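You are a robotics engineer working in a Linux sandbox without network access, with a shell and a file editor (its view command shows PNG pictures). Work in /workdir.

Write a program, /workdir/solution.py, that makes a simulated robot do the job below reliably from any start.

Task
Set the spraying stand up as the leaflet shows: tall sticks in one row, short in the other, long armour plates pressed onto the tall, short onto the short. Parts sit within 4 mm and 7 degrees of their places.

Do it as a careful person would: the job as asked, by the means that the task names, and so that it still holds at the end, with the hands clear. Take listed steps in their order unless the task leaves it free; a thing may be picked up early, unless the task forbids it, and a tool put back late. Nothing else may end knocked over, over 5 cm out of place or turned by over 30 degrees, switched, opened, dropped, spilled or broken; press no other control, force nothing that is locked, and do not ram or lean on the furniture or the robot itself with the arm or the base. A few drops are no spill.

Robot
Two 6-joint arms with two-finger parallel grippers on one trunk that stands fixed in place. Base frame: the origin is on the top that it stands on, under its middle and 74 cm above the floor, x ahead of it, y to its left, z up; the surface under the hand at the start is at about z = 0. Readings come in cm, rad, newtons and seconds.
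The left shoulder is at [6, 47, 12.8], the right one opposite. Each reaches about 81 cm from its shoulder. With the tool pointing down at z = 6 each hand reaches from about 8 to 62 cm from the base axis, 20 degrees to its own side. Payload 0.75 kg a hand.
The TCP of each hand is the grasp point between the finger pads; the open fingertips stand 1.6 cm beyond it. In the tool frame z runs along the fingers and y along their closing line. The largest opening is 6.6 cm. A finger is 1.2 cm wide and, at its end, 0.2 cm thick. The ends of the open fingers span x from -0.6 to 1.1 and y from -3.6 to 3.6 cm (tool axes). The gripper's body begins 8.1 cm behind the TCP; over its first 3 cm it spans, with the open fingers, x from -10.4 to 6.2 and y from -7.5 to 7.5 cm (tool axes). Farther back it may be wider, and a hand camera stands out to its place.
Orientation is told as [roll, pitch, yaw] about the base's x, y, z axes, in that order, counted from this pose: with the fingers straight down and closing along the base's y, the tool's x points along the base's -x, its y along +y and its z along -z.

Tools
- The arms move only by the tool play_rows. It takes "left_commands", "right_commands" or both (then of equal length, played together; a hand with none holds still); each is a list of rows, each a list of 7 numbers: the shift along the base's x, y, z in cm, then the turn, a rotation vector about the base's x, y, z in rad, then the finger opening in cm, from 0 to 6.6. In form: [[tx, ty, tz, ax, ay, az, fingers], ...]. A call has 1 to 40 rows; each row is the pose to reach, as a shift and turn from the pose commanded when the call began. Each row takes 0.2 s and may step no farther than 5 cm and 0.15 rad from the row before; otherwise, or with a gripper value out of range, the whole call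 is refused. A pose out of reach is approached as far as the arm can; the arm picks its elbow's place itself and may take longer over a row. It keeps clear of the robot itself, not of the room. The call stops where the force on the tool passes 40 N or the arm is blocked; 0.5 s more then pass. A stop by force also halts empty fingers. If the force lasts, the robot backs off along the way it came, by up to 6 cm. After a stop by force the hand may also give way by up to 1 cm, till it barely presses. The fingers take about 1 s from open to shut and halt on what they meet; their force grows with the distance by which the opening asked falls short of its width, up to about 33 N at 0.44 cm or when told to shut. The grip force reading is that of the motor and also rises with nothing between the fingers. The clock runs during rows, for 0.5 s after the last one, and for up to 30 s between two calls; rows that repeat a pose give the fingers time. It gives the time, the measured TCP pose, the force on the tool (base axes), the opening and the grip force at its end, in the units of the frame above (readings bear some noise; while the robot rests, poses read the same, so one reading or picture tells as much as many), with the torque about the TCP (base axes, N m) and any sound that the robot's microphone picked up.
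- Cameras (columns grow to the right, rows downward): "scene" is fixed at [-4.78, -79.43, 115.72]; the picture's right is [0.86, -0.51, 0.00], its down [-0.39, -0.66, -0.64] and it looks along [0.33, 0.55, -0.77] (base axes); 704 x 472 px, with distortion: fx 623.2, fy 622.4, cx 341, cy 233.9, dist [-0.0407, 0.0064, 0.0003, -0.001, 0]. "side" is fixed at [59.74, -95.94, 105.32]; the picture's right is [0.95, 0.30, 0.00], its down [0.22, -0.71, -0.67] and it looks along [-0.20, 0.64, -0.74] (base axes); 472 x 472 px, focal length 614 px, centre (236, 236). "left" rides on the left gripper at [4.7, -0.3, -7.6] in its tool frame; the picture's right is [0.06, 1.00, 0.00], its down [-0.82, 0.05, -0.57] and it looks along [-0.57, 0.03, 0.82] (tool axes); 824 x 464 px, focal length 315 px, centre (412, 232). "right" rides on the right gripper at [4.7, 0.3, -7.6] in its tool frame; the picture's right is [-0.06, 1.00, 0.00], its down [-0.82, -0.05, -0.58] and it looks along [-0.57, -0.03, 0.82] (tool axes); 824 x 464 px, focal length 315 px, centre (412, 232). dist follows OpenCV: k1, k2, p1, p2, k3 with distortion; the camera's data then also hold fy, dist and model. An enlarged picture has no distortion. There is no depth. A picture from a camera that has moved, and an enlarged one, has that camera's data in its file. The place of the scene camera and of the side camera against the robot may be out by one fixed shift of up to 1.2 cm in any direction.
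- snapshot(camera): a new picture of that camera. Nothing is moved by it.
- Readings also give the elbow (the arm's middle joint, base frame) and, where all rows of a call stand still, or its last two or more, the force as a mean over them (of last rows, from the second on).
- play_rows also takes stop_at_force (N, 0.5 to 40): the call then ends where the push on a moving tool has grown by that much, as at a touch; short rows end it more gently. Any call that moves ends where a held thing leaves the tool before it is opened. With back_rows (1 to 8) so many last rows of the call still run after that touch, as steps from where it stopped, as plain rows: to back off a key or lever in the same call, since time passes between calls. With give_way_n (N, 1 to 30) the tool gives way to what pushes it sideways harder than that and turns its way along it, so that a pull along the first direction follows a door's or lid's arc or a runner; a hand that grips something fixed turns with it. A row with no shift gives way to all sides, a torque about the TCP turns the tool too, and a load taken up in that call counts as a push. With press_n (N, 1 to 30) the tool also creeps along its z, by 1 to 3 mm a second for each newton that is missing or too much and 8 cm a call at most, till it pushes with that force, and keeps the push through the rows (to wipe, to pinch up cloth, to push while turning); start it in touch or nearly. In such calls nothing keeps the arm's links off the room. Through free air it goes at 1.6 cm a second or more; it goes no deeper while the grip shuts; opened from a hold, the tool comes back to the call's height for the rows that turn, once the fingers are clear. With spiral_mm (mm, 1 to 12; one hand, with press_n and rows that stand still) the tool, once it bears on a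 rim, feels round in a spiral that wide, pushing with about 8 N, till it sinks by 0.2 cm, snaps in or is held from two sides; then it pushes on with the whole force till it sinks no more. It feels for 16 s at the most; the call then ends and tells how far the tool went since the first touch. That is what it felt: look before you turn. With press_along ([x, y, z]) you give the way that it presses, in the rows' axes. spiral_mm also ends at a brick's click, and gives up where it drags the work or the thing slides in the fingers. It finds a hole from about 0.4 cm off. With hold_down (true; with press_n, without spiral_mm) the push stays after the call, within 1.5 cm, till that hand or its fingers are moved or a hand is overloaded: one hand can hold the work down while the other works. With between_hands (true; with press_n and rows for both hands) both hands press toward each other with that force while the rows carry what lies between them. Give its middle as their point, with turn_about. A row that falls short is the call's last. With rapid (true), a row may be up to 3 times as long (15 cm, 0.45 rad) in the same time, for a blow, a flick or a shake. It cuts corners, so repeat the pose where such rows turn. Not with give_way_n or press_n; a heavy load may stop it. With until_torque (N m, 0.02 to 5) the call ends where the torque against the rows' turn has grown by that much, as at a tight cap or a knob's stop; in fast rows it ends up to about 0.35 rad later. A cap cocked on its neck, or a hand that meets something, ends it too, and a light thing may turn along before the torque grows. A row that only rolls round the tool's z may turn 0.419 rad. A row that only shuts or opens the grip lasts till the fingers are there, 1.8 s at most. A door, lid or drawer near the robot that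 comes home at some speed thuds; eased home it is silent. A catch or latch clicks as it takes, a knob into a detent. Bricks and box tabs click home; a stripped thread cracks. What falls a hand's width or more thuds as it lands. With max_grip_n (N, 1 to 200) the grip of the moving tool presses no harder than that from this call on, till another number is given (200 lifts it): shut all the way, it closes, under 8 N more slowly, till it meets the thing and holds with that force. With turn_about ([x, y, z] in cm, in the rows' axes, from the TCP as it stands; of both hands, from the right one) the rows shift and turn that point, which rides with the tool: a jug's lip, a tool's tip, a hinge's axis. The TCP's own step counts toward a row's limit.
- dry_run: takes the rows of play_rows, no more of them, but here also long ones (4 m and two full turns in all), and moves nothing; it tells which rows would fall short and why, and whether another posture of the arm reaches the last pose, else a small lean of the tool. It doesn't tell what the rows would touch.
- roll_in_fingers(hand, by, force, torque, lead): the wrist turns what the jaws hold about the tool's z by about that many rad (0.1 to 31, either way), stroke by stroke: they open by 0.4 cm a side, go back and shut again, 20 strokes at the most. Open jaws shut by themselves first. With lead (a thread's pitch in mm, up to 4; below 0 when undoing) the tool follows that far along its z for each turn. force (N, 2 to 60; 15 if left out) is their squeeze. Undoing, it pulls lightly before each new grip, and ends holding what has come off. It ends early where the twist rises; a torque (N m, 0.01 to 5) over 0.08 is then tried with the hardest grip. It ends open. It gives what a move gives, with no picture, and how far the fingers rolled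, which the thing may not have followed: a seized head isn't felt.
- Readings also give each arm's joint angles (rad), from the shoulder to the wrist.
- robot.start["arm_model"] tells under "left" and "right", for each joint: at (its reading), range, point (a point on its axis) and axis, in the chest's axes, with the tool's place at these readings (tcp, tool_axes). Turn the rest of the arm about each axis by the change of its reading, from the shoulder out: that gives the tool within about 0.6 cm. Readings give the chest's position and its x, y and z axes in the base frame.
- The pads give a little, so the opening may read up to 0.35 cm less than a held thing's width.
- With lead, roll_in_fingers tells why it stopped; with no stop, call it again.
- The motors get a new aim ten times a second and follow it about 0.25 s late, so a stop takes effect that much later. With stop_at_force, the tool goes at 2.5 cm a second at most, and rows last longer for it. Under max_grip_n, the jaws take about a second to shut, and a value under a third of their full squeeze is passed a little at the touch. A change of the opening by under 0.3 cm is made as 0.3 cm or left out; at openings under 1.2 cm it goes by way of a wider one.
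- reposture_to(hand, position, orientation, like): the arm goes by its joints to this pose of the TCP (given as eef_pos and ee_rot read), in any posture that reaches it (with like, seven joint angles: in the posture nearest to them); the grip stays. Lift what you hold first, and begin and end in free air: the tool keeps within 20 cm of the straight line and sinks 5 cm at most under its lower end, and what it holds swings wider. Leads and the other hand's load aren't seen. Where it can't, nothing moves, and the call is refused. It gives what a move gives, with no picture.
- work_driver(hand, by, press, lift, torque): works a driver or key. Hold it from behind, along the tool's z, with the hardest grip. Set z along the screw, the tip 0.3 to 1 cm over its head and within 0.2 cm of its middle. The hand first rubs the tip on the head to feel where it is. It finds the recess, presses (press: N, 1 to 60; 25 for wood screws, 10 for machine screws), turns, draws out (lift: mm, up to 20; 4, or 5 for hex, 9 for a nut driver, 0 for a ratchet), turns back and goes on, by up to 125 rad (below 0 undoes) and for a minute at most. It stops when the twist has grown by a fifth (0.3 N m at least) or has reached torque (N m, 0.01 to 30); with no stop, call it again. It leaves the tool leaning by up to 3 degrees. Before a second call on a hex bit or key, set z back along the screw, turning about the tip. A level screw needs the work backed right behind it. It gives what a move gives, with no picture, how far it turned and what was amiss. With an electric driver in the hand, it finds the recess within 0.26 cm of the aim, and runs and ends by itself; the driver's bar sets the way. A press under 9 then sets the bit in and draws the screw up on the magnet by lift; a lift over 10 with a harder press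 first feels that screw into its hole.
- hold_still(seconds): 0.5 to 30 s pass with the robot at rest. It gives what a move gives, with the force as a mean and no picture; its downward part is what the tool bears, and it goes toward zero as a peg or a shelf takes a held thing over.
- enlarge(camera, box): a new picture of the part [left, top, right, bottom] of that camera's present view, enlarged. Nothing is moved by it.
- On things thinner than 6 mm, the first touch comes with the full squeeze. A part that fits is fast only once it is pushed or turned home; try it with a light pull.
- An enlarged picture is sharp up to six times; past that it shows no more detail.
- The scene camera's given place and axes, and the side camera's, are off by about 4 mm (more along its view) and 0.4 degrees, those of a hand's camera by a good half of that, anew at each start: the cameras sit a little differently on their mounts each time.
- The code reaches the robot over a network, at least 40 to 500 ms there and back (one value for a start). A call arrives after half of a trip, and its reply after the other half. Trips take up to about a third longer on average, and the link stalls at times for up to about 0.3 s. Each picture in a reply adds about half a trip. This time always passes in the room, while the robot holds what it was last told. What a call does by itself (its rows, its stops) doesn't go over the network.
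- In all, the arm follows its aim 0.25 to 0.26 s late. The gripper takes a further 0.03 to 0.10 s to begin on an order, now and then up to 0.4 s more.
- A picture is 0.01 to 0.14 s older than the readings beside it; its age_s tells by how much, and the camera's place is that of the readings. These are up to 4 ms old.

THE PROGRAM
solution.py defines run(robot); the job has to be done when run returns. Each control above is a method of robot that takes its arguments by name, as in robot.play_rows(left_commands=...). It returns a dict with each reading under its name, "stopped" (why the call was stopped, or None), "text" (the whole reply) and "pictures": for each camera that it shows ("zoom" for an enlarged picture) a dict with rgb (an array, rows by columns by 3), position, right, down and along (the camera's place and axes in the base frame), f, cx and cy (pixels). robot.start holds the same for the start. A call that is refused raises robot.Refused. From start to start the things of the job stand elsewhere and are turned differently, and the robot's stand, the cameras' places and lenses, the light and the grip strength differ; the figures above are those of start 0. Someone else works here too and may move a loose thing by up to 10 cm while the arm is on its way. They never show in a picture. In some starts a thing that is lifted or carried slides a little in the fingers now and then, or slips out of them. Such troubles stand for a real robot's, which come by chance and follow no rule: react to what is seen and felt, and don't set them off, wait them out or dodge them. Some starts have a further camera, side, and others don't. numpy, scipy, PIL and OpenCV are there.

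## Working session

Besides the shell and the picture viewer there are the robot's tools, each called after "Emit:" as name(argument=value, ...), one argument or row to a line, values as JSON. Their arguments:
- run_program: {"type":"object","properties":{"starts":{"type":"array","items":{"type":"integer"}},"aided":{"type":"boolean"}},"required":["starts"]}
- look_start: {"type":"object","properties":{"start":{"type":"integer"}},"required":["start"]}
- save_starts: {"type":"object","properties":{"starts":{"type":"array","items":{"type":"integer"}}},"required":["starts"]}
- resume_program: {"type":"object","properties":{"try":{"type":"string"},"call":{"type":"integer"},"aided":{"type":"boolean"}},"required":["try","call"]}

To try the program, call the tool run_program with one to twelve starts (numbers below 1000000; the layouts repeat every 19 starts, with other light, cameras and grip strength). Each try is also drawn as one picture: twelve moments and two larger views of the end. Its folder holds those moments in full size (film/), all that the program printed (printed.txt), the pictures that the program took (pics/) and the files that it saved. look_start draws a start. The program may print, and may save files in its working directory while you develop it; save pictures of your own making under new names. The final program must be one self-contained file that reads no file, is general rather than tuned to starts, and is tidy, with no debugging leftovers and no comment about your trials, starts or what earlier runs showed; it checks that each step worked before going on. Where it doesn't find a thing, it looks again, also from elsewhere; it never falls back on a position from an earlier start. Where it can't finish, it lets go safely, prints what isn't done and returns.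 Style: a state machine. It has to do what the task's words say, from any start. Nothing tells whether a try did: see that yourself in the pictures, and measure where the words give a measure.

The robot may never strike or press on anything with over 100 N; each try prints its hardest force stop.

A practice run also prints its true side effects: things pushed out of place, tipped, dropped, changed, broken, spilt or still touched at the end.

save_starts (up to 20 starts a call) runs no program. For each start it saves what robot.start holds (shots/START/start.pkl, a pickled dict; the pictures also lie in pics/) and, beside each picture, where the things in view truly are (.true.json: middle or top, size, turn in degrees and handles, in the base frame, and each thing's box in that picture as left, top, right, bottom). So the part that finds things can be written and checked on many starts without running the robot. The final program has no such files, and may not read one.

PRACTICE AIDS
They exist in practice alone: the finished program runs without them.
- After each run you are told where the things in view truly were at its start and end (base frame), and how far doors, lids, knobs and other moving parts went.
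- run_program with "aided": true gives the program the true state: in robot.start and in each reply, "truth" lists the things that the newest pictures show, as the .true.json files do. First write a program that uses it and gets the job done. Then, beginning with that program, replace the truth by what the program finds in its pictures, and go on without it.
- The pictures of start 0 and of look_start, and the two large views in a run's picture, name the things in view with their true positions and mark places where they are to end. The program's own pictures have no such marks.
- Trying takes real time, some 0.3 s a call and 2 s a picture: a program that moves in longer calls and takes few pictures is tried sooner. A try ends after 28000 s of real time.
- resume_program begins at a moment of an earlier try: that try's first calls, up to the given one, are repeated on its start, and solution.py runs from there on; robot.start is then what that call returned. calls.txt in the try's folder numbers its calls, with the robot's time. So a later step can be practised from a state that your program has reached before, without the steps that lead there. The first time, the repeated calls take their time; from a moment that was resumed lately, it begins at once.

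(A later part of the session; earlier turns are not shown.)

```bash
cd /workdir && cat src/90_job.py
```

```text
# -------------------------------------------------------- the state machine

class State(enum.Enum):
    ORIENT = "calibrate the arms and find the fixtures"
    CHOOSE = "decide which part goes where next"
    SEARCH = "look for parts that are not accounted for"
    APPROACH = "hover over the part and measure it"
    GRIP = "close the fingers on the part"
    CARRY = "bring the part over its place"
    ALIGN = "line the part up just above its place"
    INSERT = "put a stick into its hole"
    TRY_ON = "try a plate lightly on a stick"
    PRESS = "press a plate onto its stick"
    SET_DOWN = "lay a part on the mat"
    LAY_ASIDE = "get rid of a part that is held badly"
    RELEASE = "let go and draw back"
    CHECK = "see that the part is where it was put"
    THUMB = "press a stiff plate home with the shut fingers"
    TURN = "turn a mounted plate into line"
    INSPECT = "look over the whole stand"
    RECOVER = "get clear after a step went wrong"
    FINISH = "park the arms and report"


class Job:
    # Tool poses for the first looks, for the left arm: offset from the mat's middle, yaw and lean in degrees.
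    SURVEY = [((0, 37, 25), -90, -10), ((-8, 25, 22), 0, -15), ((-10, 20, 20), -180, -5),
              ((4, 17, 20), -70, 5), ((-6, 22, 17), -45, 20), ((6, 32, 20), 40, 0)]
    MAX_TROUBLES, MAX_SEARCHES, MAX_INSPECTIONS, MAX_STATES = 40, 14, 16, 1200
    MAX_FAILURES = 5
    MAX_TOUCH_UPS = {State.THUMB: 3, State.TURN: 12}
    SKEW_TOLERANCE = 3.5 * DEG

    def __init__(self, robot):
        self.robot = robot
        self.random = np.random.default_rng(0)
        self.balance = {name: white_balance(picture["rgb"]) for name, picture in robot.start["pictures"].items()}
        self.world = self.locator = self.arm = None
        self.leg = self.hold = self.place = self.goal = None
        self.twist, self.opening, self.passing = np.eye(4), WIDE_OPEN, False
        self.troubles = self.searches = self.inspections = 0
        self.cleared, self.inspected, self.touch_ups = set(), set(), collections.Counter()

    def run(self):
        state = State.ORIENT
        for _ in range(self.MAX_STATES):
            state = self.step(state)
            if state is State.FINISH or self.troubles > self.MAX_TROUBLES:
                break
        if self.hold:
            self.step(State.LAY_ASIDE)
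        self.step(State.FINISH)

    def step(self, state):
        try:
            return getattr(self, state.name.lower())()
        except (Trouble, ValueError, self.robot.Refused) as trouble:
            print(f"Could not {state.value}: {trouble}")
            self.troubles += 1
            return State.FINISH if state is State.ORIENT else State.RECOVER

    # Looking and moving

    def look(self):
        name = self.arm.name
        picture = self.robot.snapshot(camera=name)["pictures"][name]
        if self.balance[name] is None:
            self.balance[name] = white_balance(picture["rgb"])
        view = View(picture, self.balance["scene"] if self.balance[name] is None else self.balance[name])
        view.marks = self.locator.locate(self.arm, view)
        return view

    def try_travel(self, T, opening=None):
        """Takes the tool to the pose T, if there is a free way; empty fingers open so far."""
        arm = self.arm
        balls = self.hold.balls() if self.hold else hand_balls(max(arm.opening, opening))
        waypoints = Room(self.world, arm).path(arm.joints_for(T), balls)
        if waypoints is not None:
            arm.grip = arm.grip if self.hold else opening
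            arm.move(waypoints)
        return waypoints is not None

    def travel(self, T, opening=None):
        if not self.try_travel(T, opening):
            raise Trouble(f"there is no free way for the {self.arm.name} arm")

    def park(self):
        self.travel(pose(self.arm.kin.shoulder + (27, 0, 11), tool_rotation(0, 10 * DEG)), self.arm.grip)

    def use(self, arm):
        """Makes this arm the one at work; the other one waits at its own side."""
        if self.arm not in (None, arm):
            self.park()
        self.arm = arm

    def look_at(self, points, weights):
        vantage = find_vantage(self.world, points, weights, self.arm, self.random)
        if vantage is None:
            raise Trouble("no arm can get a view")
        self.use(vantage[0])
        self.travel(vantage[1], WIDE_OPEN)
        return self.look()

    def seek_mat(self):
        """Seeks the mat with the fixed cameras and, failing that, with those on the hands and in new pictures."""
        pictures = dict(self.robot.start["pictures"])
        for cameras in 2 * [("scene", "side"), ("left", "right")]:
            names = [name for name in cameras if self.balance.get(name) is not None]
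            mat = find_mat([View(pictures[name], self.balance[name]) for name in names]) if names else None
            if mat is not None:
                return mat
            pictures.update({name: self.robot.snapshot(camera=name)["pictures"][name] for name in names})
        raise Trouble("the mat does not show")

    def survey(self, arm, jitter):
        self.use(arm)
        views = []
        for shift, yaw, lean in self.SURVEY:
            position = self.world.mat[:3, 3] + np.multiply(shift, (1, arm.side, 1))
            position[:2] += self.random.uniform(-jitter, jitter, 2)
            self.travel(pose(position, tool_rotation(yaw * arm.side * DEG, lean * DEG)), WIDE_OPEN)
            views.append(self.look())
        return [view for view in views if view.marks]

    def find_fixtures(self, views):
        """Seeks the stand, the racks and the leaflet in these views; tells whether stand and racks are known now."""
        world = self.world
        if not self.locator.stand_known:
            stand = find_stand(views, world.mat)
            if stand is None:
                return False
            world.calibration.x[:3], self.locator.stand_known = stand, True
        for kind in (TALL_STICK, SHORT_STICK):
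            rack = None if kind in world.racks else find_rack(views, world.mat, kind)
            if rack is not None:
                world.add_rack(kind, rack, views)
        world.leaflet = find_leaflet(views, world.mat)
        return len(world.racks) == 2

    def measure_hold(self, strict=True):
        """Looks how the part sits in the fingers; unless strict, it is enough that they feel it."""
        view = self.look()
        if self.hold.lost or (not self.hold.measure(view, self.world) and strict):
            raise Trouble(f"the {self.hold.kind.name} does not show in the fingers")
        return view

    def place_pose(self):
        """The pose in which the held part is to be let go."""
        return (self.world.seat(*self.place.mount) if self.place.mount else self.place.T) @ self.twist

    def over_place(self, height):
        """The point so far above where the held part's foot is to end."""
        return apply(self.place_pose(), (height - self.hold.kind.half[2]) * EZ)

    def miss(self):
        """How far the held part's foot is beside its place, and how far above it."""
        gap = apply(self.arm.tool, self.hold.foot) - self.over_place(0)
        return np.linalg.norm(gap[:2]), gap[2]

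    def bring_over(self, place, max_cost=np.inf):
        """Carries the held part over this place, if that is ready for it and in reach."""
        hold, room = self.hold, Room(self.world, self.arm)
        grasps = Grasps([(inv(hold.T), hold.width, 0.0, hold.firm)])
        reach = Reach([room], hold.kind, place, grasps, (0,) if place.mount or place.in_hole else hold.kind.SETTLING)
        reach.check(0, 0)
        if reach.best[0, 0] >= max_cost or not self.world.is_ready(hold.kind, place):
            return False
        chosen, self.opening = reach.choices[0, 0]
        self.place, self.twist = place, inv(place.T) @ chosen
        return self.try_travel(shifted(chosen @ inv(hold.T), LIFT * EZ))

    def reach_mounted(self, T):
        """Hovers over the mounted plate in question as if it had the pose T; returns the leg that grips it so."""
        part = self.world.mounted[self.place.mount]
        self.inspected.clear()
        self.leg = leg = find_handle(self.world, part, T)
        if leg is None:
            raise Trouble(f"the {part.kind.name} is out of reach")
        self.use(leg.arm)
        self.travel(backed(T @ leg.grasp, BACK_OFF), leg.opening)
        self.look()
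        return leg

    # Choosing

    def blocked_later(self):
        """A leg that moves a plate from where the growing rows would wall it in, or None."""
        world, later = self.world, copy.copy(self.world)
        stand = Solids([(world.calibration.stand, (*STAND_HALF, STAND_TOP))])
        for part in world.loose:
            kind, earlier = part.kind, list(STEPS)[:list(STEPS).index(part.kind)]
            pending = {place.mount: Part(other, place.T) for other in earlier for place in world.open_places(other)}
            if isinstance(kind, Stick) or not pending or part in self.cleared or stand.distance(part.centre) > 5.9:
                continue
            later.loose = [other for other in world.loose if other.kind not in earlier]
            later.mounted = {**world.mounted, **pending}
            now, then = (Planner(state, kind, [part]).route(state.resting_places(kind), direct=True)
                         for state in (world, later))
            if now and (then is None or then.cost > now.cost + 1.5) and part.failures < 3:
                return Planner(world, kind, [part]).route(world.resting_places(kind, upright=True)) or now
            self.cleared.add(part)
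        return None

    def next_leg(self, kind):
        """The next leg towards the place that is begun or, else, the one that is hardest to fill."""
        world = self.world
        parts = [part for part in world.loose if part.kind is kind and part.failures < self.MAX_FAILURES]
        planner = Planner(world, kind, parts)
        places = [place for place in world.open_places(kind) if world.is_free(kind, place.T)]
        for choice in ([place for place in places if place.mount == self.goal], places):
            routes = [(leg, place) for place in choice for leg in [planner.route([place])] if leg]
            if routes:
                leg, place = max(routes, key=lambda route: route[0].cost)
                self.goal = place.mount
                return leg
        for part in world.loose:
            if not all(world.is_free(kind, place.T, only=part) for place in world.open_places(kind)):
                return Planner(world, part.kind, [part]).route(world.resting_places(part.kind))
        return None

    def touch_up(self):
        """The state that sets right a mounted plate which is not home or not in line, or None."""
        for mount, part in self.world.mounted.items():
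            needs = {State.THUMB: not part.home, State.TURN: abs(self.world.skew(mount)) > self.SKEW_TOLERANCE}
            for state, most in self.MAX_TOUCH_UPS.items():
                if isinstance(part.kind, Plate) and needs[state] and self.touch_ups[part, state] < most:
                    self.touch_ups[part, state] += 1
                    self.place = Place(self.world.seat(*mount), mount=mount)
                    return state
        return None

    # States

    def orient(self):
        mat = self.seek_mat()
        calibration = Calibration(("left", "right"), np.r_[mat[:2, 3], 0])
        arms = [Arm(self.robot, name, calibration) for name in ("left", "right")]
        self.world, self.locator, self.arm = World(calibration, mat, arms), Locator(calibration, mat, arms), arms[1]
        views = {arm: [] for arm in arms}
        for turn, arm in enumerate(3 * arms):
            views[arm] = views[arm][-3:] + self.survey(arm, 3.0 * (turn > 1))
            seen = sum(views.values(), [])
            if min(map(len, views.values())) >= 3 and self.find_fixtures(seen):
                self.world.suspect()
                for view in seen:
                    self.world.scan(view)
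                return State.CHOOSE
        raise Trouble("the stand or a rack of sticks does not show")

    def choose(self):
        world, self.leg = self.world, None
        kind = next((kind for kind in STEPS if world.open_places(kind)), None)
        state = self.touch_up()
        if state or kind is None:
            return state or State.INSPECT
        if any(world.missing(kind) > 0 for kind in STEPS) and self.searches < self.MAX_SEARCHES:
            return State.SEARCH
        self.leg = self.blocked_later() or self.next_leg(kind)
        if self.leg is None:
            self.searches, self.troubles = 0, self.troubles + 5
            world.loose = [part for part in world.loose if part.kind.colour != kind.colour]
            world.suspect()
            raise Trouble(f"no {kind.name} is in sight and in reach")
        return State.APPROACH

    def search(self):
        world = self.world
        self.searches += 1
        doubtful = [part.centre + 0.7 * EZ for part in world.loose if isinstance(part.kind, Plate)
                    and part.best_scale < (17 if world.missing(part.kind) < 0 else 12)]
        world.scan(self.look_at(np.vstack([world.cells, *doubtful]), np.r_[world.unseen + 1e-6, [3.0] * len(doubtful)]))
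        if all(world.missing(kind) <= 0 for kind in STEPS):
            self.searches = 0
        return State.CHOOSE

    def approach(self):
        leg, world = self.leg, self.world
        part, kind = leg.part, leg.part.kind
        part.failures += 0.4
        self.inspected.clear()
        self.use(leg.arm)
        for _ in range(3):
            hover = backed(part.T @ leg.grasp, BACK_OFF)
            self.travel(hover, leg.opening)
            view = self.look()
            if not world.study(part, view):
                world.forget(part)
                raise Trouble(f"the {kind.name} does not show where it was")
            world.scan(view)
            leg.opening = Room(world, self.arm, part).opening_for(part.T @ leg.grasp, leg.width)
            if part not in world.loose or part.kind is not kind or leg.opening is None:
                break
            if is_near(hover, backed(part.T @ leg.grasp, BACK_OFF), 1.0, 8 * DEG):
                return State.GRIP
        return State.CHOOSE

    def grip(self):
        leg, arm, part = self.leg, self.arm, self.leg.part
        part.failures += 0.6
        arm.grip, before = leg.opening, part.T
        arm.glide(backed(part.T @ leg.grasp, 2.2))
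        if not self.world.study(part, self.look()) or not is_near(before, part.T, 0.6, 10 * DEG):
            raise Trouble(f"the {part.kind.name} is not where it was")
        if arm.settle(part.T @ leg.grasp, Hold.PADS[:3, 3]) > 0.5:
            raise Trouble(f"the fingers do not get down to the {part.kind.name}")
        hold = Hold(arm, part, leg.width)
        arm.set_grip(0)
        if not leg.width - 0.45 < arm.opening < leg.width + 0.6:
            raise Trouble(f"the fingers closed to {arm.opening} cm on a {part.kind.name}")
        self.hold, self.place, self.twist = hold, leg.place, np.eye(4)
        self.world.loose.remove(part)
        if isinstance(part.kind, Stick) and part.upright:
            arm.creep(hold.pinch, part.centre * [1, 1, 0] + (apply(arm.tool, hold.pinch)[2] + 1.2) * EZ, stride=0.65)
        arm.glide(shifted(arm.tool, (part.centre[2] + LIFT - apply(arm.tool, hold.T[:3, 3])[2]) * EZ), speed=1.0)
        return State.CARRY

    def carry(self):
        """On the way to its own stick, a plate is tried on those that have not borne one yet."""
        hold, world, goal = self.hold, self.world, self.leg.place
        hold.attempts += 1
        if hold.attempts > 9:
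            return State.LAY_ASIDE
        self.measure_hold(strict=False)
        untried = world.untried_places(hold.kind) if isinstance(hold.kind, Plate) and goal.mount else []
        self.passing = hold.attempts <= 2 and any(self.bring_over(place, 6.0) for place in untried
                                                  if place.mount != goal.mount)
        places = [goal] + (world.open_places(hold.kind) if goal.mount else []) if hold.attempts <= 6 else []
        if self.passing or any(map(self.bring_over, places + world.resting_places(hold.kind))):
            return State.ALIGN
        return State.LAY_ASIDE

    def align(self):
        hold, arm, place = self.hold, self.arm, self.place
        before = hold.T
        self.world.scan(self.measure_hold(strict=False))
        if not is_near(before, hold.T, 0.8, 8 * DEG) or not self.world.is_ready(hold.kind, place):
            return State.CARRY
        if not (place.mount or place.in_hole):
            return State.SET_DOWN
        if np.linalg.norm(offset(self.place_pose(), arm.tool @ hold.T)[3:]) > 2 * DEG or self.miss()[0] > 0.5:
            arm.glide(shifted(self.place_pose() @ inv(hold.T), (LIFT - 0.3) * EZ), speed=1.0)
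        stick = isinstance(hold.kind, Stick)
        arm.creep(hold.foot, self.over_place(0.4 + (Stick.PEG if stick else Stick.PIN)), stride=0.7)
        for _ in range(3):
            self.measure_hold()
            if self.miss()[0] < 0.17:
                return State.INSERT if stick else State.TRY_ON
            arm.trim(hold.foot, self.over_place(0))
        raise Trouble(f"the {hold.kind.name} does not come over its place")

    def insert(self):
        """The stick is led all the way in; it is never let fall into its hole."""
        hold, arm = self.hold, self.arm
        self.world.calibration.loosen_stand()
        arm.creep(hold.foot, self.over_place(Stick.PEG - 0.8))
        self.measure_hold()
        aside, height = self.miss()
        if aside > 0.4 or height > Stick.PEG - 0.35:
            raise Trouble(f"the {hold.kind.name} misses its hole")
        arm.creep(hold.pinch, self.over_place(np.linalg.norm(hold.pinch - hold.foot) - 0.05))
        return State.RELEASE

    def try_on(self):
        """A light touch beds the stick in its hole; the plate is eased again before it is loaded or moves on."""
        hold, arm = self.hold, self.arm
        self.world.calibration.loosen_stand()
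        self.world.mounted[hold.kind.stick, self.place.mount[1]].home = True
        arm.creep(hold.foot, self.over_place(0))
        if not hold.snapped:
            arm.creep(hold.foot, self.over_place(Stick.PIN + (0.3 if self.passing else 0.1)))
        if hold.snapped or not self.passing:
            return State.PRESS
        arm.glide(shifted(arm.tool, (LIFT - self.miss()[1]) * EZ), speed=1.0)
        hold.attempts -= 1
        return State.CARRY

    def press(self):
        hold, arm = self.hold, self.arm
        if not hold.snapped or self.miss()[1] > 0.4:
            arm.creep(hold.foot, self.over_place(0))
        if not hold.snapped and self.miss()[1] < 0.8:
            for _ in arm.push(hold.foot, self.over_place(0.25)[2], (6, 9, 12, 15, 18, 20, 22, 24, 26)):
                if hold.snapped or not -0.45 < self.miss()[1] < 0.65:
                    break
            arm.relax()
        hold.part.home = hold.snapped
        if not hold.snapped:
            self.measure_hold()
            if self.miss()[1] < -0.4:
                self.world.strike_off((hold.kind.stick, self.place.mount[1]))
                raise Trouble(f"the {hold.kind.name} finds no stick under it")
            if not is_near(arm.tool @ hold.T, self.place_pose(), 0.5, 10 * DEG):
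                raise Trouble(f"the {hold.kind.name} does not go onto its pin")
        return State.RELEASE

    def set_down(self):
        self.arm.settle(shifted(self.place_pose() @ inv(self.hold.T), 0.08 * EZ), self.hold.T[:3, 3])
        return State.RELEASE

    def lay_aside(self):
        arm, hold = self.arm, self.hold
        tool = next((tool for tool in find_drops(self.world, hold) if self.try_travel(shifted(tool, LIFT * EZ))), None)
        self.look()
        if tool is None:
            below = [shifted(arm.tool, -depth * EZ) for depth in np.arange(0, 30, 0.2)]
            gaps = np.minimum(*Room(self.world, arm).gaps(arm.joints_for(below), hold.balls()))
            tool = below[np.argmin(gaps > 0.2)]
        arm.settle(tool, hold.T[:3, 3])
        arm.set_grip(arm.opening + 1.5)
        self.hold, self.searches = None, 0
        self.world.suspect(apply(arm.tool, hold.T[:3, 3]))
        arm.glide(backed(arm.tool, BACK_OFF))
        self.world.scan(self.look())
        return State.CHOOSE

    def release(self):
        arm, part, place = self.arm, self.hold.part, self.place
        self.hold = self.leg = None
        part.T, part.sights, part.failures = place.T, [], 0
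        if place.mount:
            self.world.mounted[place.mount] = part
        else:
            self.world.loose.append(part)
        arm.set_grip(self.opening)
        arm.glide(backed(arm.tool, BACK_OFF))
        return State.CHECK

    def check(self):
        view = self.look()
        if self.place.mount:
            self.world.verify(self.place.mount, view)
        self.world.scan(view)
        return State.CHOOSE

    def thumb(self):
        leg = self.reach_mounted(self.place.T)
        arm, part, seat, snaps = self.arm, leg.part, self.world.seat(*self.place.mount), self.arm.snaps
        arm.set_grip(0)
        tool, top = seat @ leg.grasp, apply(seat, part.kind.half * EZ)
        tip = min(finger_corners(0, 1, FINGER[:1])[::2], key=lambda corner: apply(tool, corner)[2])
        arm.glide(shifted(tool, top + 1.4 * EZ - apply(tool, tip)), speed=1.0)
        arm.trim(tip, top)
        arm.creep(tip, top + 0.6 * EZ)
        if np.linalg.norm((apply(arm.tool, tip) - top)[:2]) > 0.35:
            raise Trouble(f"the fingers do not come over the {part.kind.name}")
        for _ in arm.push(tip, top[2] + 0.2, range(8, 37, 4)):
            if arm.snaps > snaps or apply(arm.tool, tip)[2] < top[2] - 0.6:
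                break
        arm.relax()
        part.home = arm.snaps > snaps
        arm.glide(shifted(backed(arm.tool, BACK_OFF - 2), EZ))
        arm.set_grip(WIDE_OPEN)
        return State.CHECK

    def turn(self):
        """Fingers that shut on a plate's sides turn it, with its stick, into line with themselves."""
        mount = self.place.mount
        skew = self.world.skew(mount)
        twist = flat_pose(0, 0, skew - np.clip(skew, -20 * DEG, 20 * DEG))
        leg = self.reach_mounted(self.place.T @ twist)
        arm, aim = self.arm, self.world.seat(*mount) @ twist
        arm.glide(backed(aim @ leg.grasp, 2.2))
        if arm.settle(aim @ leg.grasp, Hold.PADS[:3, 3]) > 0.4:
            raise Trouble(f"the fingers do not get round the {leg.part.kind.name}")
        arm.set_grip(0)
        arm.set_grip(leg.opening)
        leg.part.T = aim
        arm.glide(backed(arm.tool, BACK_OFF))
        return State.CHECK

    def inspect(self):
        world = self.world
        waiting = [mount for mount in world.mounted if isinstance(mount[0], Plate) and mount not in self.inspected]
        if not waiting or self.inspections >= self.MAX_INSPECTIONS:
            return State.FINISH
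        self.inspections += 1
        tops = np.array([world.seat(*mount)[:3, 3] + 0.8 * EZ for mount in waiting])
        view = self.look_at(tops, np.ones(len(tops)))
        self.inspected.update(mount for mount in waiting if world.verify(mount, view))
        return State.CHOOSE

    def recover(self):
        arm, hold = self.arm, self.hold
        if hold and not hold.lost:
            aside, height = self.miss()
            if aside < 2 and height < LIFT - 0.5:
                arm.creep(hold.foot, apply(arm.tool, hold.foot) + (LIFT - max(height, 0)) * EZ)
            return State.CARRY
        if hold:
            self.hold, self.searches = None, 0
            self.world.suspect(arm.tool[:3, 3])
        elif self.leg:
            self.world.failed_grasps.append((self.leg.arm, self.leg.part.T @ self.leg.grasp))
        arm.set_grip(max(arm.opening + 1.0, 3.0))
        if np.minimum(*Room(self.world, arm).gaps(arm.q, hand_balls(arm.opening))) < 1.5:
            arm.glide(backed(arm.tool, 4.0))
        self.world.scan(self.look())
        return State.CHOOSE

    def finish(self):
        mounted = self.world.mounted if self.world else {}
        undone = [f"{kind.name} {hole % 4 + 1}" for kind, holes in STEPS.items() for hole in holes
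                  if (kind, hole) not in mounted or (isinstance(kind, Plate) and not (
                      mounted[kind, hole].home and abs(self.world.skew((kind, hole))) < 7 * DEG))]
        print("Not done: " + ", ".join(undone) if undone else "The stand is set up.")
        if self.arm:
            self.park()
        return State.FINISH


def run(robot):
    Job(robot).run()
```

```bash
cd /workdir && cat src/10_head.py src/25_arm.py src/80_hold.py
```

```text
"""Sets up the spraying stand: tall sticks, long plates, short sticks, short plates.

The arms are calibrated as they work, from what the hand cameras see of the
mat's grid and the stand's rings. Every part is located, picked, measured in
the fingers, put in its place and then checked in a new picture.
Lengths are in cm, angles in rad; poses are 4 x 4 matrices in the base frame.
"""
import collections
import copy
import enum
import itertools
from dataclasses import dataclass, field

import cv2
import numpy as np
from numpy.linalg import inv
from scipy.ndimage import gaussian_filter1d
from scipy.spatial.transform import Rotation

DEG = np.pi / 180
PIXEL_CENTRE = 0.5
EX, EY, EZ = np.eye(3)
CORNERS = np.array(list(itertools.product((-1, 1), repeat=3)))
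LATTICE = np.mgrid[-1:1:9j, -1:1:5j, -1:1:9j].reshape(3, -1).T

# Sizes of the things on the table.
MAT_HALF = np.array([15.0, 40.0])
MAT_TOP = 0.8
GRID_STEP = 5.0
GRID_MARGIN = 2.0
LABEL = np.array([[x, y, MAT_TOP] for x in (-15.1, -13.2) for y in (21.5, 37.7)])
STAND_HALF = np.array([5.8, 11.3])
STAND_TOP = 3.2
HOLE_PITCH = 5.4
RING_RADIUS = 0.78
RACK_HALF = np.array([1.8, 10.0, 0.95])
RACK_TOP = 2.7
RACK_HOLES = np.array([[0, y, RACK_HALF[2]] for y in (-7.5, -2.5, 2.5, 7.5)])
LEAFLET_WIDTH, LEAFLET_LENGTH, LEAFLET_SLOPE = 42.5, 28.0, 56 * DEG
HOLES = np.array([[row * HOLE_PITCH / 2, col * HOLE_PITCH / 2, STAND_TOP]
                  for row in (1, -1) for col in (-3, -1, 1, 3)])


class Trouble(Exception):
    """A step did not work; the state machine decides what to do about it."""


# ---------------------------------------------------------------- geometry

def unit(v):
    v = np.asarray(v, float)
    return v / np.maximum(np.linalg.norm(v, axis=-1, keepdims=True), 1e-12)


def rot(vector):
    return Rotation.from_rotvec(vector).as_matrix()


def rotvec(matrix):
    return Rotation.from_matrix(matrix).as_rotvec()


def pose(position=(0, 0, 0), rotation=None):
    T = np.eye(4)
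    T[:3, 3] = position
    if rotation is not None:
        T[:3, :3] = rotation
    return T


def flat_pose(x, y, yaw, z=0.0):
    return pose((x, y, z), rot(EZ * yaw))


def apply(T, points):
    return np.asarray(points, float) @ T[:3, :3].T + T[:3, 3]


def shifted(T, shift):
    T = np.array(T)
    T[..., :3, 3] += shift
    return T


def backed(T, distance):
    """Tool poses drawn back along their fingers."""
    return shifted(T, -distance * T[..., :3, 2])


def nudged(T, step):
    """T shifted by step[:3] and turned by step[3:], both in its own axes."""
    return T @ pose(step[:3], rot(step[3:]))


def offset(A, B):
    """The step that nudges A onto B."""
    D = inv(A) @ B
    return np.r_[D[:3, 3], rotvec(D[:3, :3])]


def is_near(A, B, distance, angle):
    step = offset(A, B)
    return np.linalg.norm(step[:3]) < distance and np.linalg.norm(step[3:]) < angle


def angle_between(a, b):
    return float(np.arccos(np.clip(unit(a) @ unit(b), -1, 1)))


def angle_about(axis, a, b):
    """Signed angle about axis from a to b; a and b may be stacks of vectors."""
    a = a - (a @ axis)[..., None] * axis
    b = b - (b @ axis)[..., None] * axis
    return np.arctan2(np.cross(a, b) @ axis, np.sum(a * b, -1))


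def wrap(angle):
    return (angle + np.pi) % (2 * np.pi) - np.pi


def ramp(value, low, high):
    return np.clip((value - low) / (high - low), 0, 1)


def orthonormal(columns):
    u, _, v = np.linalg.svd(np.array(columns, float).T)
    return u @ v


def camera_pose(picture):
    return pose(picture["position"], orthonormal([picture[key] for key in ("right", "down", "along")]))


def tool_rotation(yaw, lean=0.0):
    """Fingers down, then leant towards the heading yaw; the camera trails behind."""
    return rot(EZ * yaw) @ rot(-EY * lean) @ np.diag([-1.0, 1.0, -1.0])


# -------------------------------------------------------------------- arms

WIDE_OPEN = 6.6
FINGER_TIP = 1.65
# Cross-sections of a finger in tool axes: z, x from, x to, gap behind the pad, thickness.
FINGER = np.array([[FINGER_TIP, -0.35, 0.7, 0.0, 0.2], [0.0, -1.0, 0.95, 0.05, 0.9], [-2.0, -2.0, 1.45, 0.2, 1.8],
                   [-4.6, -3.2, 2.5, 0.4, 2.7], [-5.6, -3.0, 2.4, 0.4, 2.7]])
# Balls that cover the rest of the hand, in tool axes: x, y, z, radius.
HAND_BODY = np.array([[x, y, -8.6, 1.7] for x in (-1.4, 1.4) for y in np.linspace(-6.3, 6.3, 8)]
                     + [[4.8, y, -8.7, 1.9] for y in (-0.7, 0.7)] + [[3.2, 0, -11.0, 2.2]]
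                     + [[x, 0, -11.7, 3.0] for x in (-4.5, -7.3, -10.0)]
                     + [[0, y, -12.0, 3.3] for y in (-2, 2)] + [[0, 0, -16.0, 3.5], [0, 0, -20.0, 4.0]])


def finger_corners(opening, side, sections=FINGER):
    return np.array([[x, side * (opening / 2 + y), z]
                     for z, x0, x1, y0, y1 in sections for x in (x0, x1) for y in (y0, y1)])


def finger_skin():
    """Small balls spread over the surface of the shut finger on the +y side."""
    balls = []
    for z in (FINGER_TIP, 1.0, 0.3, -0.5, -1.3, -2.2, -3.3, -4.6, -6.2):
        x0, x1, y0, y1 = (np.interp(-z, -FINGER[:, 0], FINGER[:, k]) for k in range(1, 5))
        balls += [[x, y, z, 0.2 * ramp(-z, 0, 4)]
                  for x in np.linspace(x0, x1, int((x1 - x0) / 1.3) + 2) for y in (y0, y1)]
    return np.array(balls)


FINGER_SKIN = finger_skin()


def hand_balls(opening):
    finger = FINGER_SKIN + [0, opening / 2, 0, 0]
    return np.vstack([finger, finger * [1, -1, 1, 1], HAND_BODY])


class Arm:
    """One arm: where its hand truly is, and moves that allow for the joints' friction and give."""
    FRICTION = np.array([2.5, 10.5, 7.5, 3.0, 3.0, 2.5]) * 1e-3
    STICKING = np.array([0, 1, 1, 0, 0, 0])
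    STIFFNESS = np.array([90, 280, 340, 60, 220, 50]) * 100.0

    def __init__(self, robot, name, calibration):
        self.robot, self.name, self.calibration = robot, name, calibration
        start = robot.start
        self.kin = Kinematics(start["arm_model"][name], np.array(start["chest position"]))
        self.side = np.sign(self.kin.shoulder[1])
        self.grip = WIDE_OPEN
        self.snaps = self.looks = 0
        self.drift = 0.1
        self.read(start)
        self.eye = inv(self.kin.forward(self.q)) @ camera_pose(start["pictures"][name])
        self.command = self.q_seen = self.q

    def read(self, reply):
        angles = Rotation.from_euler("xyz", reply[self.name + "_ee_rot"]).as_matrix()
        q = self.kin.inverse(pose(reply[self.name + "_eef_pos"], angles @ tool_rotation(0)))
        joints = np.array(reply[self.name + "_joint angles"])[Kinematics.MOVING]
        self.q = (q + joints) / 2 if np.all(np.abs(q - joints) < 0.02) else joints
        self.opening = reply[self.name + "_opening"]
        self.snaps += "snap" in str(reply.get("heard", ""))

    def read_camera(self, camera):
        """Takes the joints' state from a picture's camera pose, and averages the camera's place on the hand."""
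        self.looks += 1
        if self.looks < 6:
            self.eye = nudged(self.eye, offset(self.eye, inv(self.kin.forward(self.q)) @ camera) / (self.looks + 1))
        q = self.kin.inverse(camera @ inv(self.eye))
        self.q = q if np.all(np.abs(q - self.q) < 0.02) else self.q
        self.calibration.forget_play(self.name, self.q - self.q_seen)
        self.q_seen = self.q

    def _bias(self, q, errors):
        C = Calibration
        return errors[..., C.OFFSET] + errors[..., C.PLAY] + errors[..., C.SAG] * self.kin.gravity_arms(q)

    def tool_at(self, q, errors=None):
        """The true tool pose at these joint readings."""
        errors = self.calibration.errors(self.name) if errors is None else errors
        T = self.kin.forward(q + self._bias(q, errors))
        T[..., :3, 3] += errors[..., Calibration.BASE]
        return T

    def camera_in_tool(self, errors=None):
        errors = self.calibration.errors(self.name) if errors is None else errors
        return nudged(self.eye, errors[Calibration.EYE])

    @property
    def tool(self):
        return self.tool_at(self.q)

    def joints_for(self, T):
        """The joint readings at which the tool truly has the poses T."""
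        errors = self.calibration.errors(self.name)
        q = self.kin.inverse(shifted(np.asarray(T), -errors[Calibration.BASE]))
        return q - self._bias(q - errors[Calibration.OFFSET], errors)

    def bones(self, q):
        """The true tool poses, and the places of shoulder, elbow and wrist."""
        errors = self.calibration.errors(self.name)
        tools, points, _ = self.kin.chain(q + self._bias(q, errors))
        return shifted(tools, errors[Calibration.BASE]), points[..., [1, 2, 4], :] + errors[Calibration.BASE]

    def play(self, commands):
        """Sends joint commands as rows; returns why the call stopped, or None."""
        origin, poses = self.kin.forward(self.command), self.kin.forward(commands)
        rows = np.c_[poses[:, :3, 3] - origin[:3, 3], rotvec(poses[:, :3, :3] @ origin[:3, :3].T),
                     np.full(len(poses), self.grip)]
        reply = self.robot.play_rows(**{self.name + "_commands": rows.tolist()})
        self.read(reply)
        stopped = reply["stopped"] or next((reply[key] for key in reply if "out of reach" in key), None)
        self.command = self.q if stopped else commands[-1]
        return stopped

    def run(self, commands):
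        for part in np.array_split(np.array(commands), -(-len(commands) // 22)):
            stopped = self.play(part)
            if stopped:
                raise Trouble(f"the {self.name} arm was stopped: {stopped}")

    def _eased(self, a, b, speed):
        """Joint commands from a to b, gentle at both ends and within the limits of a row."""
        poses = self.kin.forward(np.linspace(a, b, 21))
        shift = np.linalg.norm(np.diff(poses[:, :3, 3], axis=0), axis=1).max() * 20
        turn = np.linalg.norm(rotvec(poses[1:, :3, :3] @ poses[:-1, :3, :3].swapaxes(1, 2)), axis=1).max() * 20
        count = max(1, int(np.ceil(max(shift / speed, turn / 0.135))))
        pace = np.ones(1) if count == 1 else np.r_[0.5, np.ones(count - 1), 0.5]
        return list(a + (np.cumsum(pace) / pace.sum())[:, None] * (b - a))

    def move(self, waypoints, speed=4.0):
        """Moves through joint waypoints, each command leading its goal by the joint's friction."""
        if not np.all(np.isfinite(waypoints)):
            raise Trouble(f"a pose is out of the {self.name} arm's reach")
        start = q = self.q
        lead, commands = self.command - q, []
        for goal in waypoints:
            command = q + lead
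            lead = lead + (np.sign(goal - q) * self.FRICTION - lead) * ramp(np.abs(goal - q), 0.0008, 0.003)
            commands += self._eased(command, goal + lead, speed)
            q = goal
        lead = lead * self.STICKING
        self.run(commands + commands[-1:] + [q + lead])
        lag = np.clip(self.command - self.q, -self.FRICTION, self.FRICTION)
        self.command = self.q + np.where(np.abs(q - start) > 0.015, lead, lag)

    def glide(self, T, speed=1.5):
        """Moves the tool straight to the pose T."""
        start, way = self.tool, offset(self.tool, T)
        count = int(np.ceil(max(np.linalg.norm(way[:3]) / 1.5, np.linalg.norm(way[3:]) / 0.1, 1)))
        self.move(self.joints_for([nudged(start, way * k / count) for k in range(1, count + 1)]), speed)

    def _levers(self, point):
        """How a point of the tool moves with each joint."""
        tool, pivots, axes = self.kin.chain(self.q)
        return np.cross(axes, apply(tool, point) - pivots).T

    def _sidestep(self, point, target):
        """The change, in the joints that stick least, that brings a point of the tool plumb over target."""
        ease = np.array([1.0, 0.0, 0.0, 1.5, 2.0, 0.0])
        J = self._levers(point)[:2] * ease
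        return ease * (J.T @ np.linalg.solve(J @ J.T + 9 * np.eye(2), (target - apply(self.tool, point))[:2]))

    def trim(self, point, target, tolerance=0.1):
        for _ in range(3):
            if np.linalg.norm((target - apply(self.tool, point))[:2]) > tolerance:
                self.move([self.q + self._sidestep(point, target)], speed=1.0)

    def creep(self, point, target, stride=0.5):
        """Takes a point of the tool up or down to target in short steps that keep it plumb; stops if held up.

        On its way down the arm drifts towards its shoulder, so each step aims farther out by what the last ones missed.
        """
        way, stalls = np.sign(target[2] - apply(self.tool, point)[2]), 0
        outward = (way < 0) * unit((target - self.kin.shoulder) * [1, 1, 0])
        while stalls < 2:
            height = apply(self.tool, point)[2]
            left = way * (target[2] - height)
            if left < 0.12:
                break
            step = left / np.ceil(left / stride) + 0.2 * (stalls > 0 and left > 0.45)
            here, there = self.joints_for([self.tool, shifted(self.tool, way * step * EZ)])
            self.move([self.q + there - here + 0.8 * self._sidestep(point, target + self.drift * outward)], speed=0.6)
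            self.drift = np.clip(self.drift + 0.5 * (target - apply(self.tool, point)) @ outward, -0.1, 0.4)
            stalls = 0 if way * (apply(self.tool, point)[2] - height) > 0.3 * step else stalls + 1

    def settle(self, T, point, speed=1.0):
        """Glides to the pose T and brings a point of the tool to its place there; returns the miss."""
        target = apply(T, point)
        for _ in range(2):
            self.glide(T, speed)
            if abs(apply(self.tool, point)[2] - target[2]) < 0.12:
                break
        self.trim(point, target)
        if abs(apply(self.tool, point)[2] - target[2]) > 0.22:
            self.creep(point, target)
        return np.linalg.norm(apply(self.tool, point) - target)

    def push(self, point, height, forces):
        """Presses a point of the tool down on something about so high, by each force in turn, and keeps it plumb."""
        tool, start, levers = self.kin.forward(self.q), apply(self.tool, point), self._levers(point)
        aside, drop = np.zeros(2), min(height - start[2], 0)
        for force in forces:
            give = -levers[2] * force / self.STIFFNESS
            command = (self.kin.inverse(shifted(tool, np.r_[aside, drop]))
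                       + give + np.tanh(give / self.FRICTION) * self.FRICTION)
            self.run([(command + self.command) / 2, command, command])
            yield force
            gone = apply(self.tool, point) - start
            aside, drop = aside - 0.5 * gone[:2], gone[2]

    def relax(self):
        self.run(self._eased(self.command, self.q, 1.5))

        self.grip = float(min(opening, WIDE_OPEN))
        self.run([self.command] * 3)


# ------------------------------------------------------- a part in the fingers

class Hold:
    """A part between the fingers; T is its pose in the tool's axes."""
    PADS = pose((0.15, 0, 0.9))

    def __init__(self, arm, part, width):
        self.arm, self.part, self.kind, self.width = arm, part, part.kind, width
        self.T = inv(arm.tool) @ part.T
        self.T[1, 3] = 0.0
        if isinstance(self.kind, Stick):
            axis = unit(self.T[:3, 2] * [1, 0, 1])
            self.T[:3, :3] = np.c_[np.cross(EY, axis), EY, axis]
            self.pinch = apply(self.T, apply(inv(self.T), self.PADS[:3, 3]) * EZ)
        self.taken = self.T
        self.attempts, self.snaps = 0, arm.snaps

    @property
    def snapped(self):
        """Whether the part has been heard to click home."""
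        return self.arm.snaps > self.snaps

    @property
    def lost(self):
        return self.arm.opening < 0.6

    @property
    def square(self):
        """Whether the opening is what the part's width lets expect."""
        return abs(self.arm.opening + 0.12 - self.width) < 0.14

    @property
    def firm(self):
        """Whether the part is held so that it can be mounted."""
        return isinstance(self.kind, Stick) or (abs(self.T[1, 1]) > np.cos(7 * DEG) and self.T[2, 2] < -0.5
                                                and abs(apply(inv(self.T), self.PADS[:3, 3])[0]) < 1.0)

    @property
    def foot(self):
        """The middle of the part's underside, in the tool's axes."""
        return apply(self.T, -self.kind.half * EZ)

    def balls(self):
        own = np.c_[apply(self.T, self.kind.balls[:, :3]), self.kind.balls[:, 3]]
        return np.vstack([hand_balls(self.width), own])

    def _fit_stick(self, view):
        """A stick slides along itself and swings about the pads: its coloured run tells how far."""
        kind = self.kind
        across, _, along = apply(inv(self.T), self.pinch)
        start, pinch = view.tool @ self.T @ pose(across * EX), along * EZ
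        fit = fit_pose(kind, start, [view], start @ pose(pinch), (1e-3, 0.25, 1e-3, 3 * DEG, 1e-3, 1e-3), (0.3, 0.15))
        if not view.shows(apply(fit.T, kind.low * EZ)):
            return fit
        pivot = fit.T @ pose(pinch)
        turns, slides = (grid.ravel() for grid in np.meshgrid(np.arange(-40, 40.1, 1) * DEG, np.arange(-3, 3, 0.1)))
        depths = np.array([-0.4, -0.2, -0.1, 0.1, 0.2, 0.4, 0.8, 1.5])
        front = np.sign(apply(inv(pivot), view.eye)[0]) * 0.4
        probes = np.array([(front, y, z) for y in (-0.45, 0.45) for z in np.r_[kind.low + depths, kind.high - depths]])
        points = apply(pivot, (probes - pinch + slides[:, None, None] * EZ) @ rot(np.outer(turns, EY)).swapaxes(1, 2))
        wrong = np.where(view.shows(points), np.abs(view.colour_at(kind.colour, points) - np.tile(depths > 0, 4)), 0.15)
        k = np.argmin(wrong.sum(1) + 0.6 * np.abs(slides) + 3 * np.abs(turns))
        frame = pivot @ pose(rotation=rot(EY * turns[k]))
        sigma = (0.2, 0.25, 0.5, 3 * DEG, 10 * DEG, 1e-3)
        return fit_pose(kind, frame @ pose(slides[k] * EZ - pinch), [view], frame, sigma, (0.25, 0.12, 0.12))

    def _fit_plate(self, view):
        pads = view.tool @ self.PADS
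        askew = 1.5 * DEG if self.square else 15 * DEG
        sigma = (0.25, 0.1 if self.square else 0.25, 0.25, askew, 8 * DEG, askew)

        def fitted(step):
            start = nudged(pads, np.array(step, float)) @ inv(self.PADS) @ self.taken
            return fit_pose(self.kind, start, [view], pads, sigma, (0.4, 0.2, 0.1))

        fit = fitted([0] * 6)
        if fit.found < 0.9:
            steps = [(x, 0, z, 0, turn * DEG, 0) for x in (-0.7, 0, 0.7) for z in (-0.7, 0, 0.7)
                     for turn in (-25, 0, 25)]
            other = max(map(fitted, steps), key=lambda fit: fit.found * fit.seen)
            if other.found * other.seen > fit.found * fit.seen + 0.15:
                fit, self.taken = other, inv(view.tool) @ other.T
        return fit

    def measure(self, view, world):
        """Fits the part's pose in the fingers anew, and hides it in the view; tells whether it showed."""
        whole = copy.copy(view)
        whole.masks = dict(view.masks, free=np.pad(~view.blank()[2:-2, 2:-2], 2))
        sight = world.sight(whole, apply(view.tool, self.T[:3, 3]), self.kind.half.max() + 4) or whole
        fit = self._fit_stick(sight) if isinstance(self.kind, Stick) else self._fit_plate(sight)
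        stick_stays = isinstance(self.kind, Stick) and is_near(view.tool @ self.T, fit.T, 0.15, 2 * DEG)
        shown = fit.found > (0.25 if stick_stays else 0.5)
        if shown:
            self.T = inv(view.tool) @ fit.T
        box = apply(view.tool @ self.T, CORNERS * (self.kind.half + 0.3))
        view.masks["free"] = view.masks["free"] & ~view.silhouette(box)
        return shown
```

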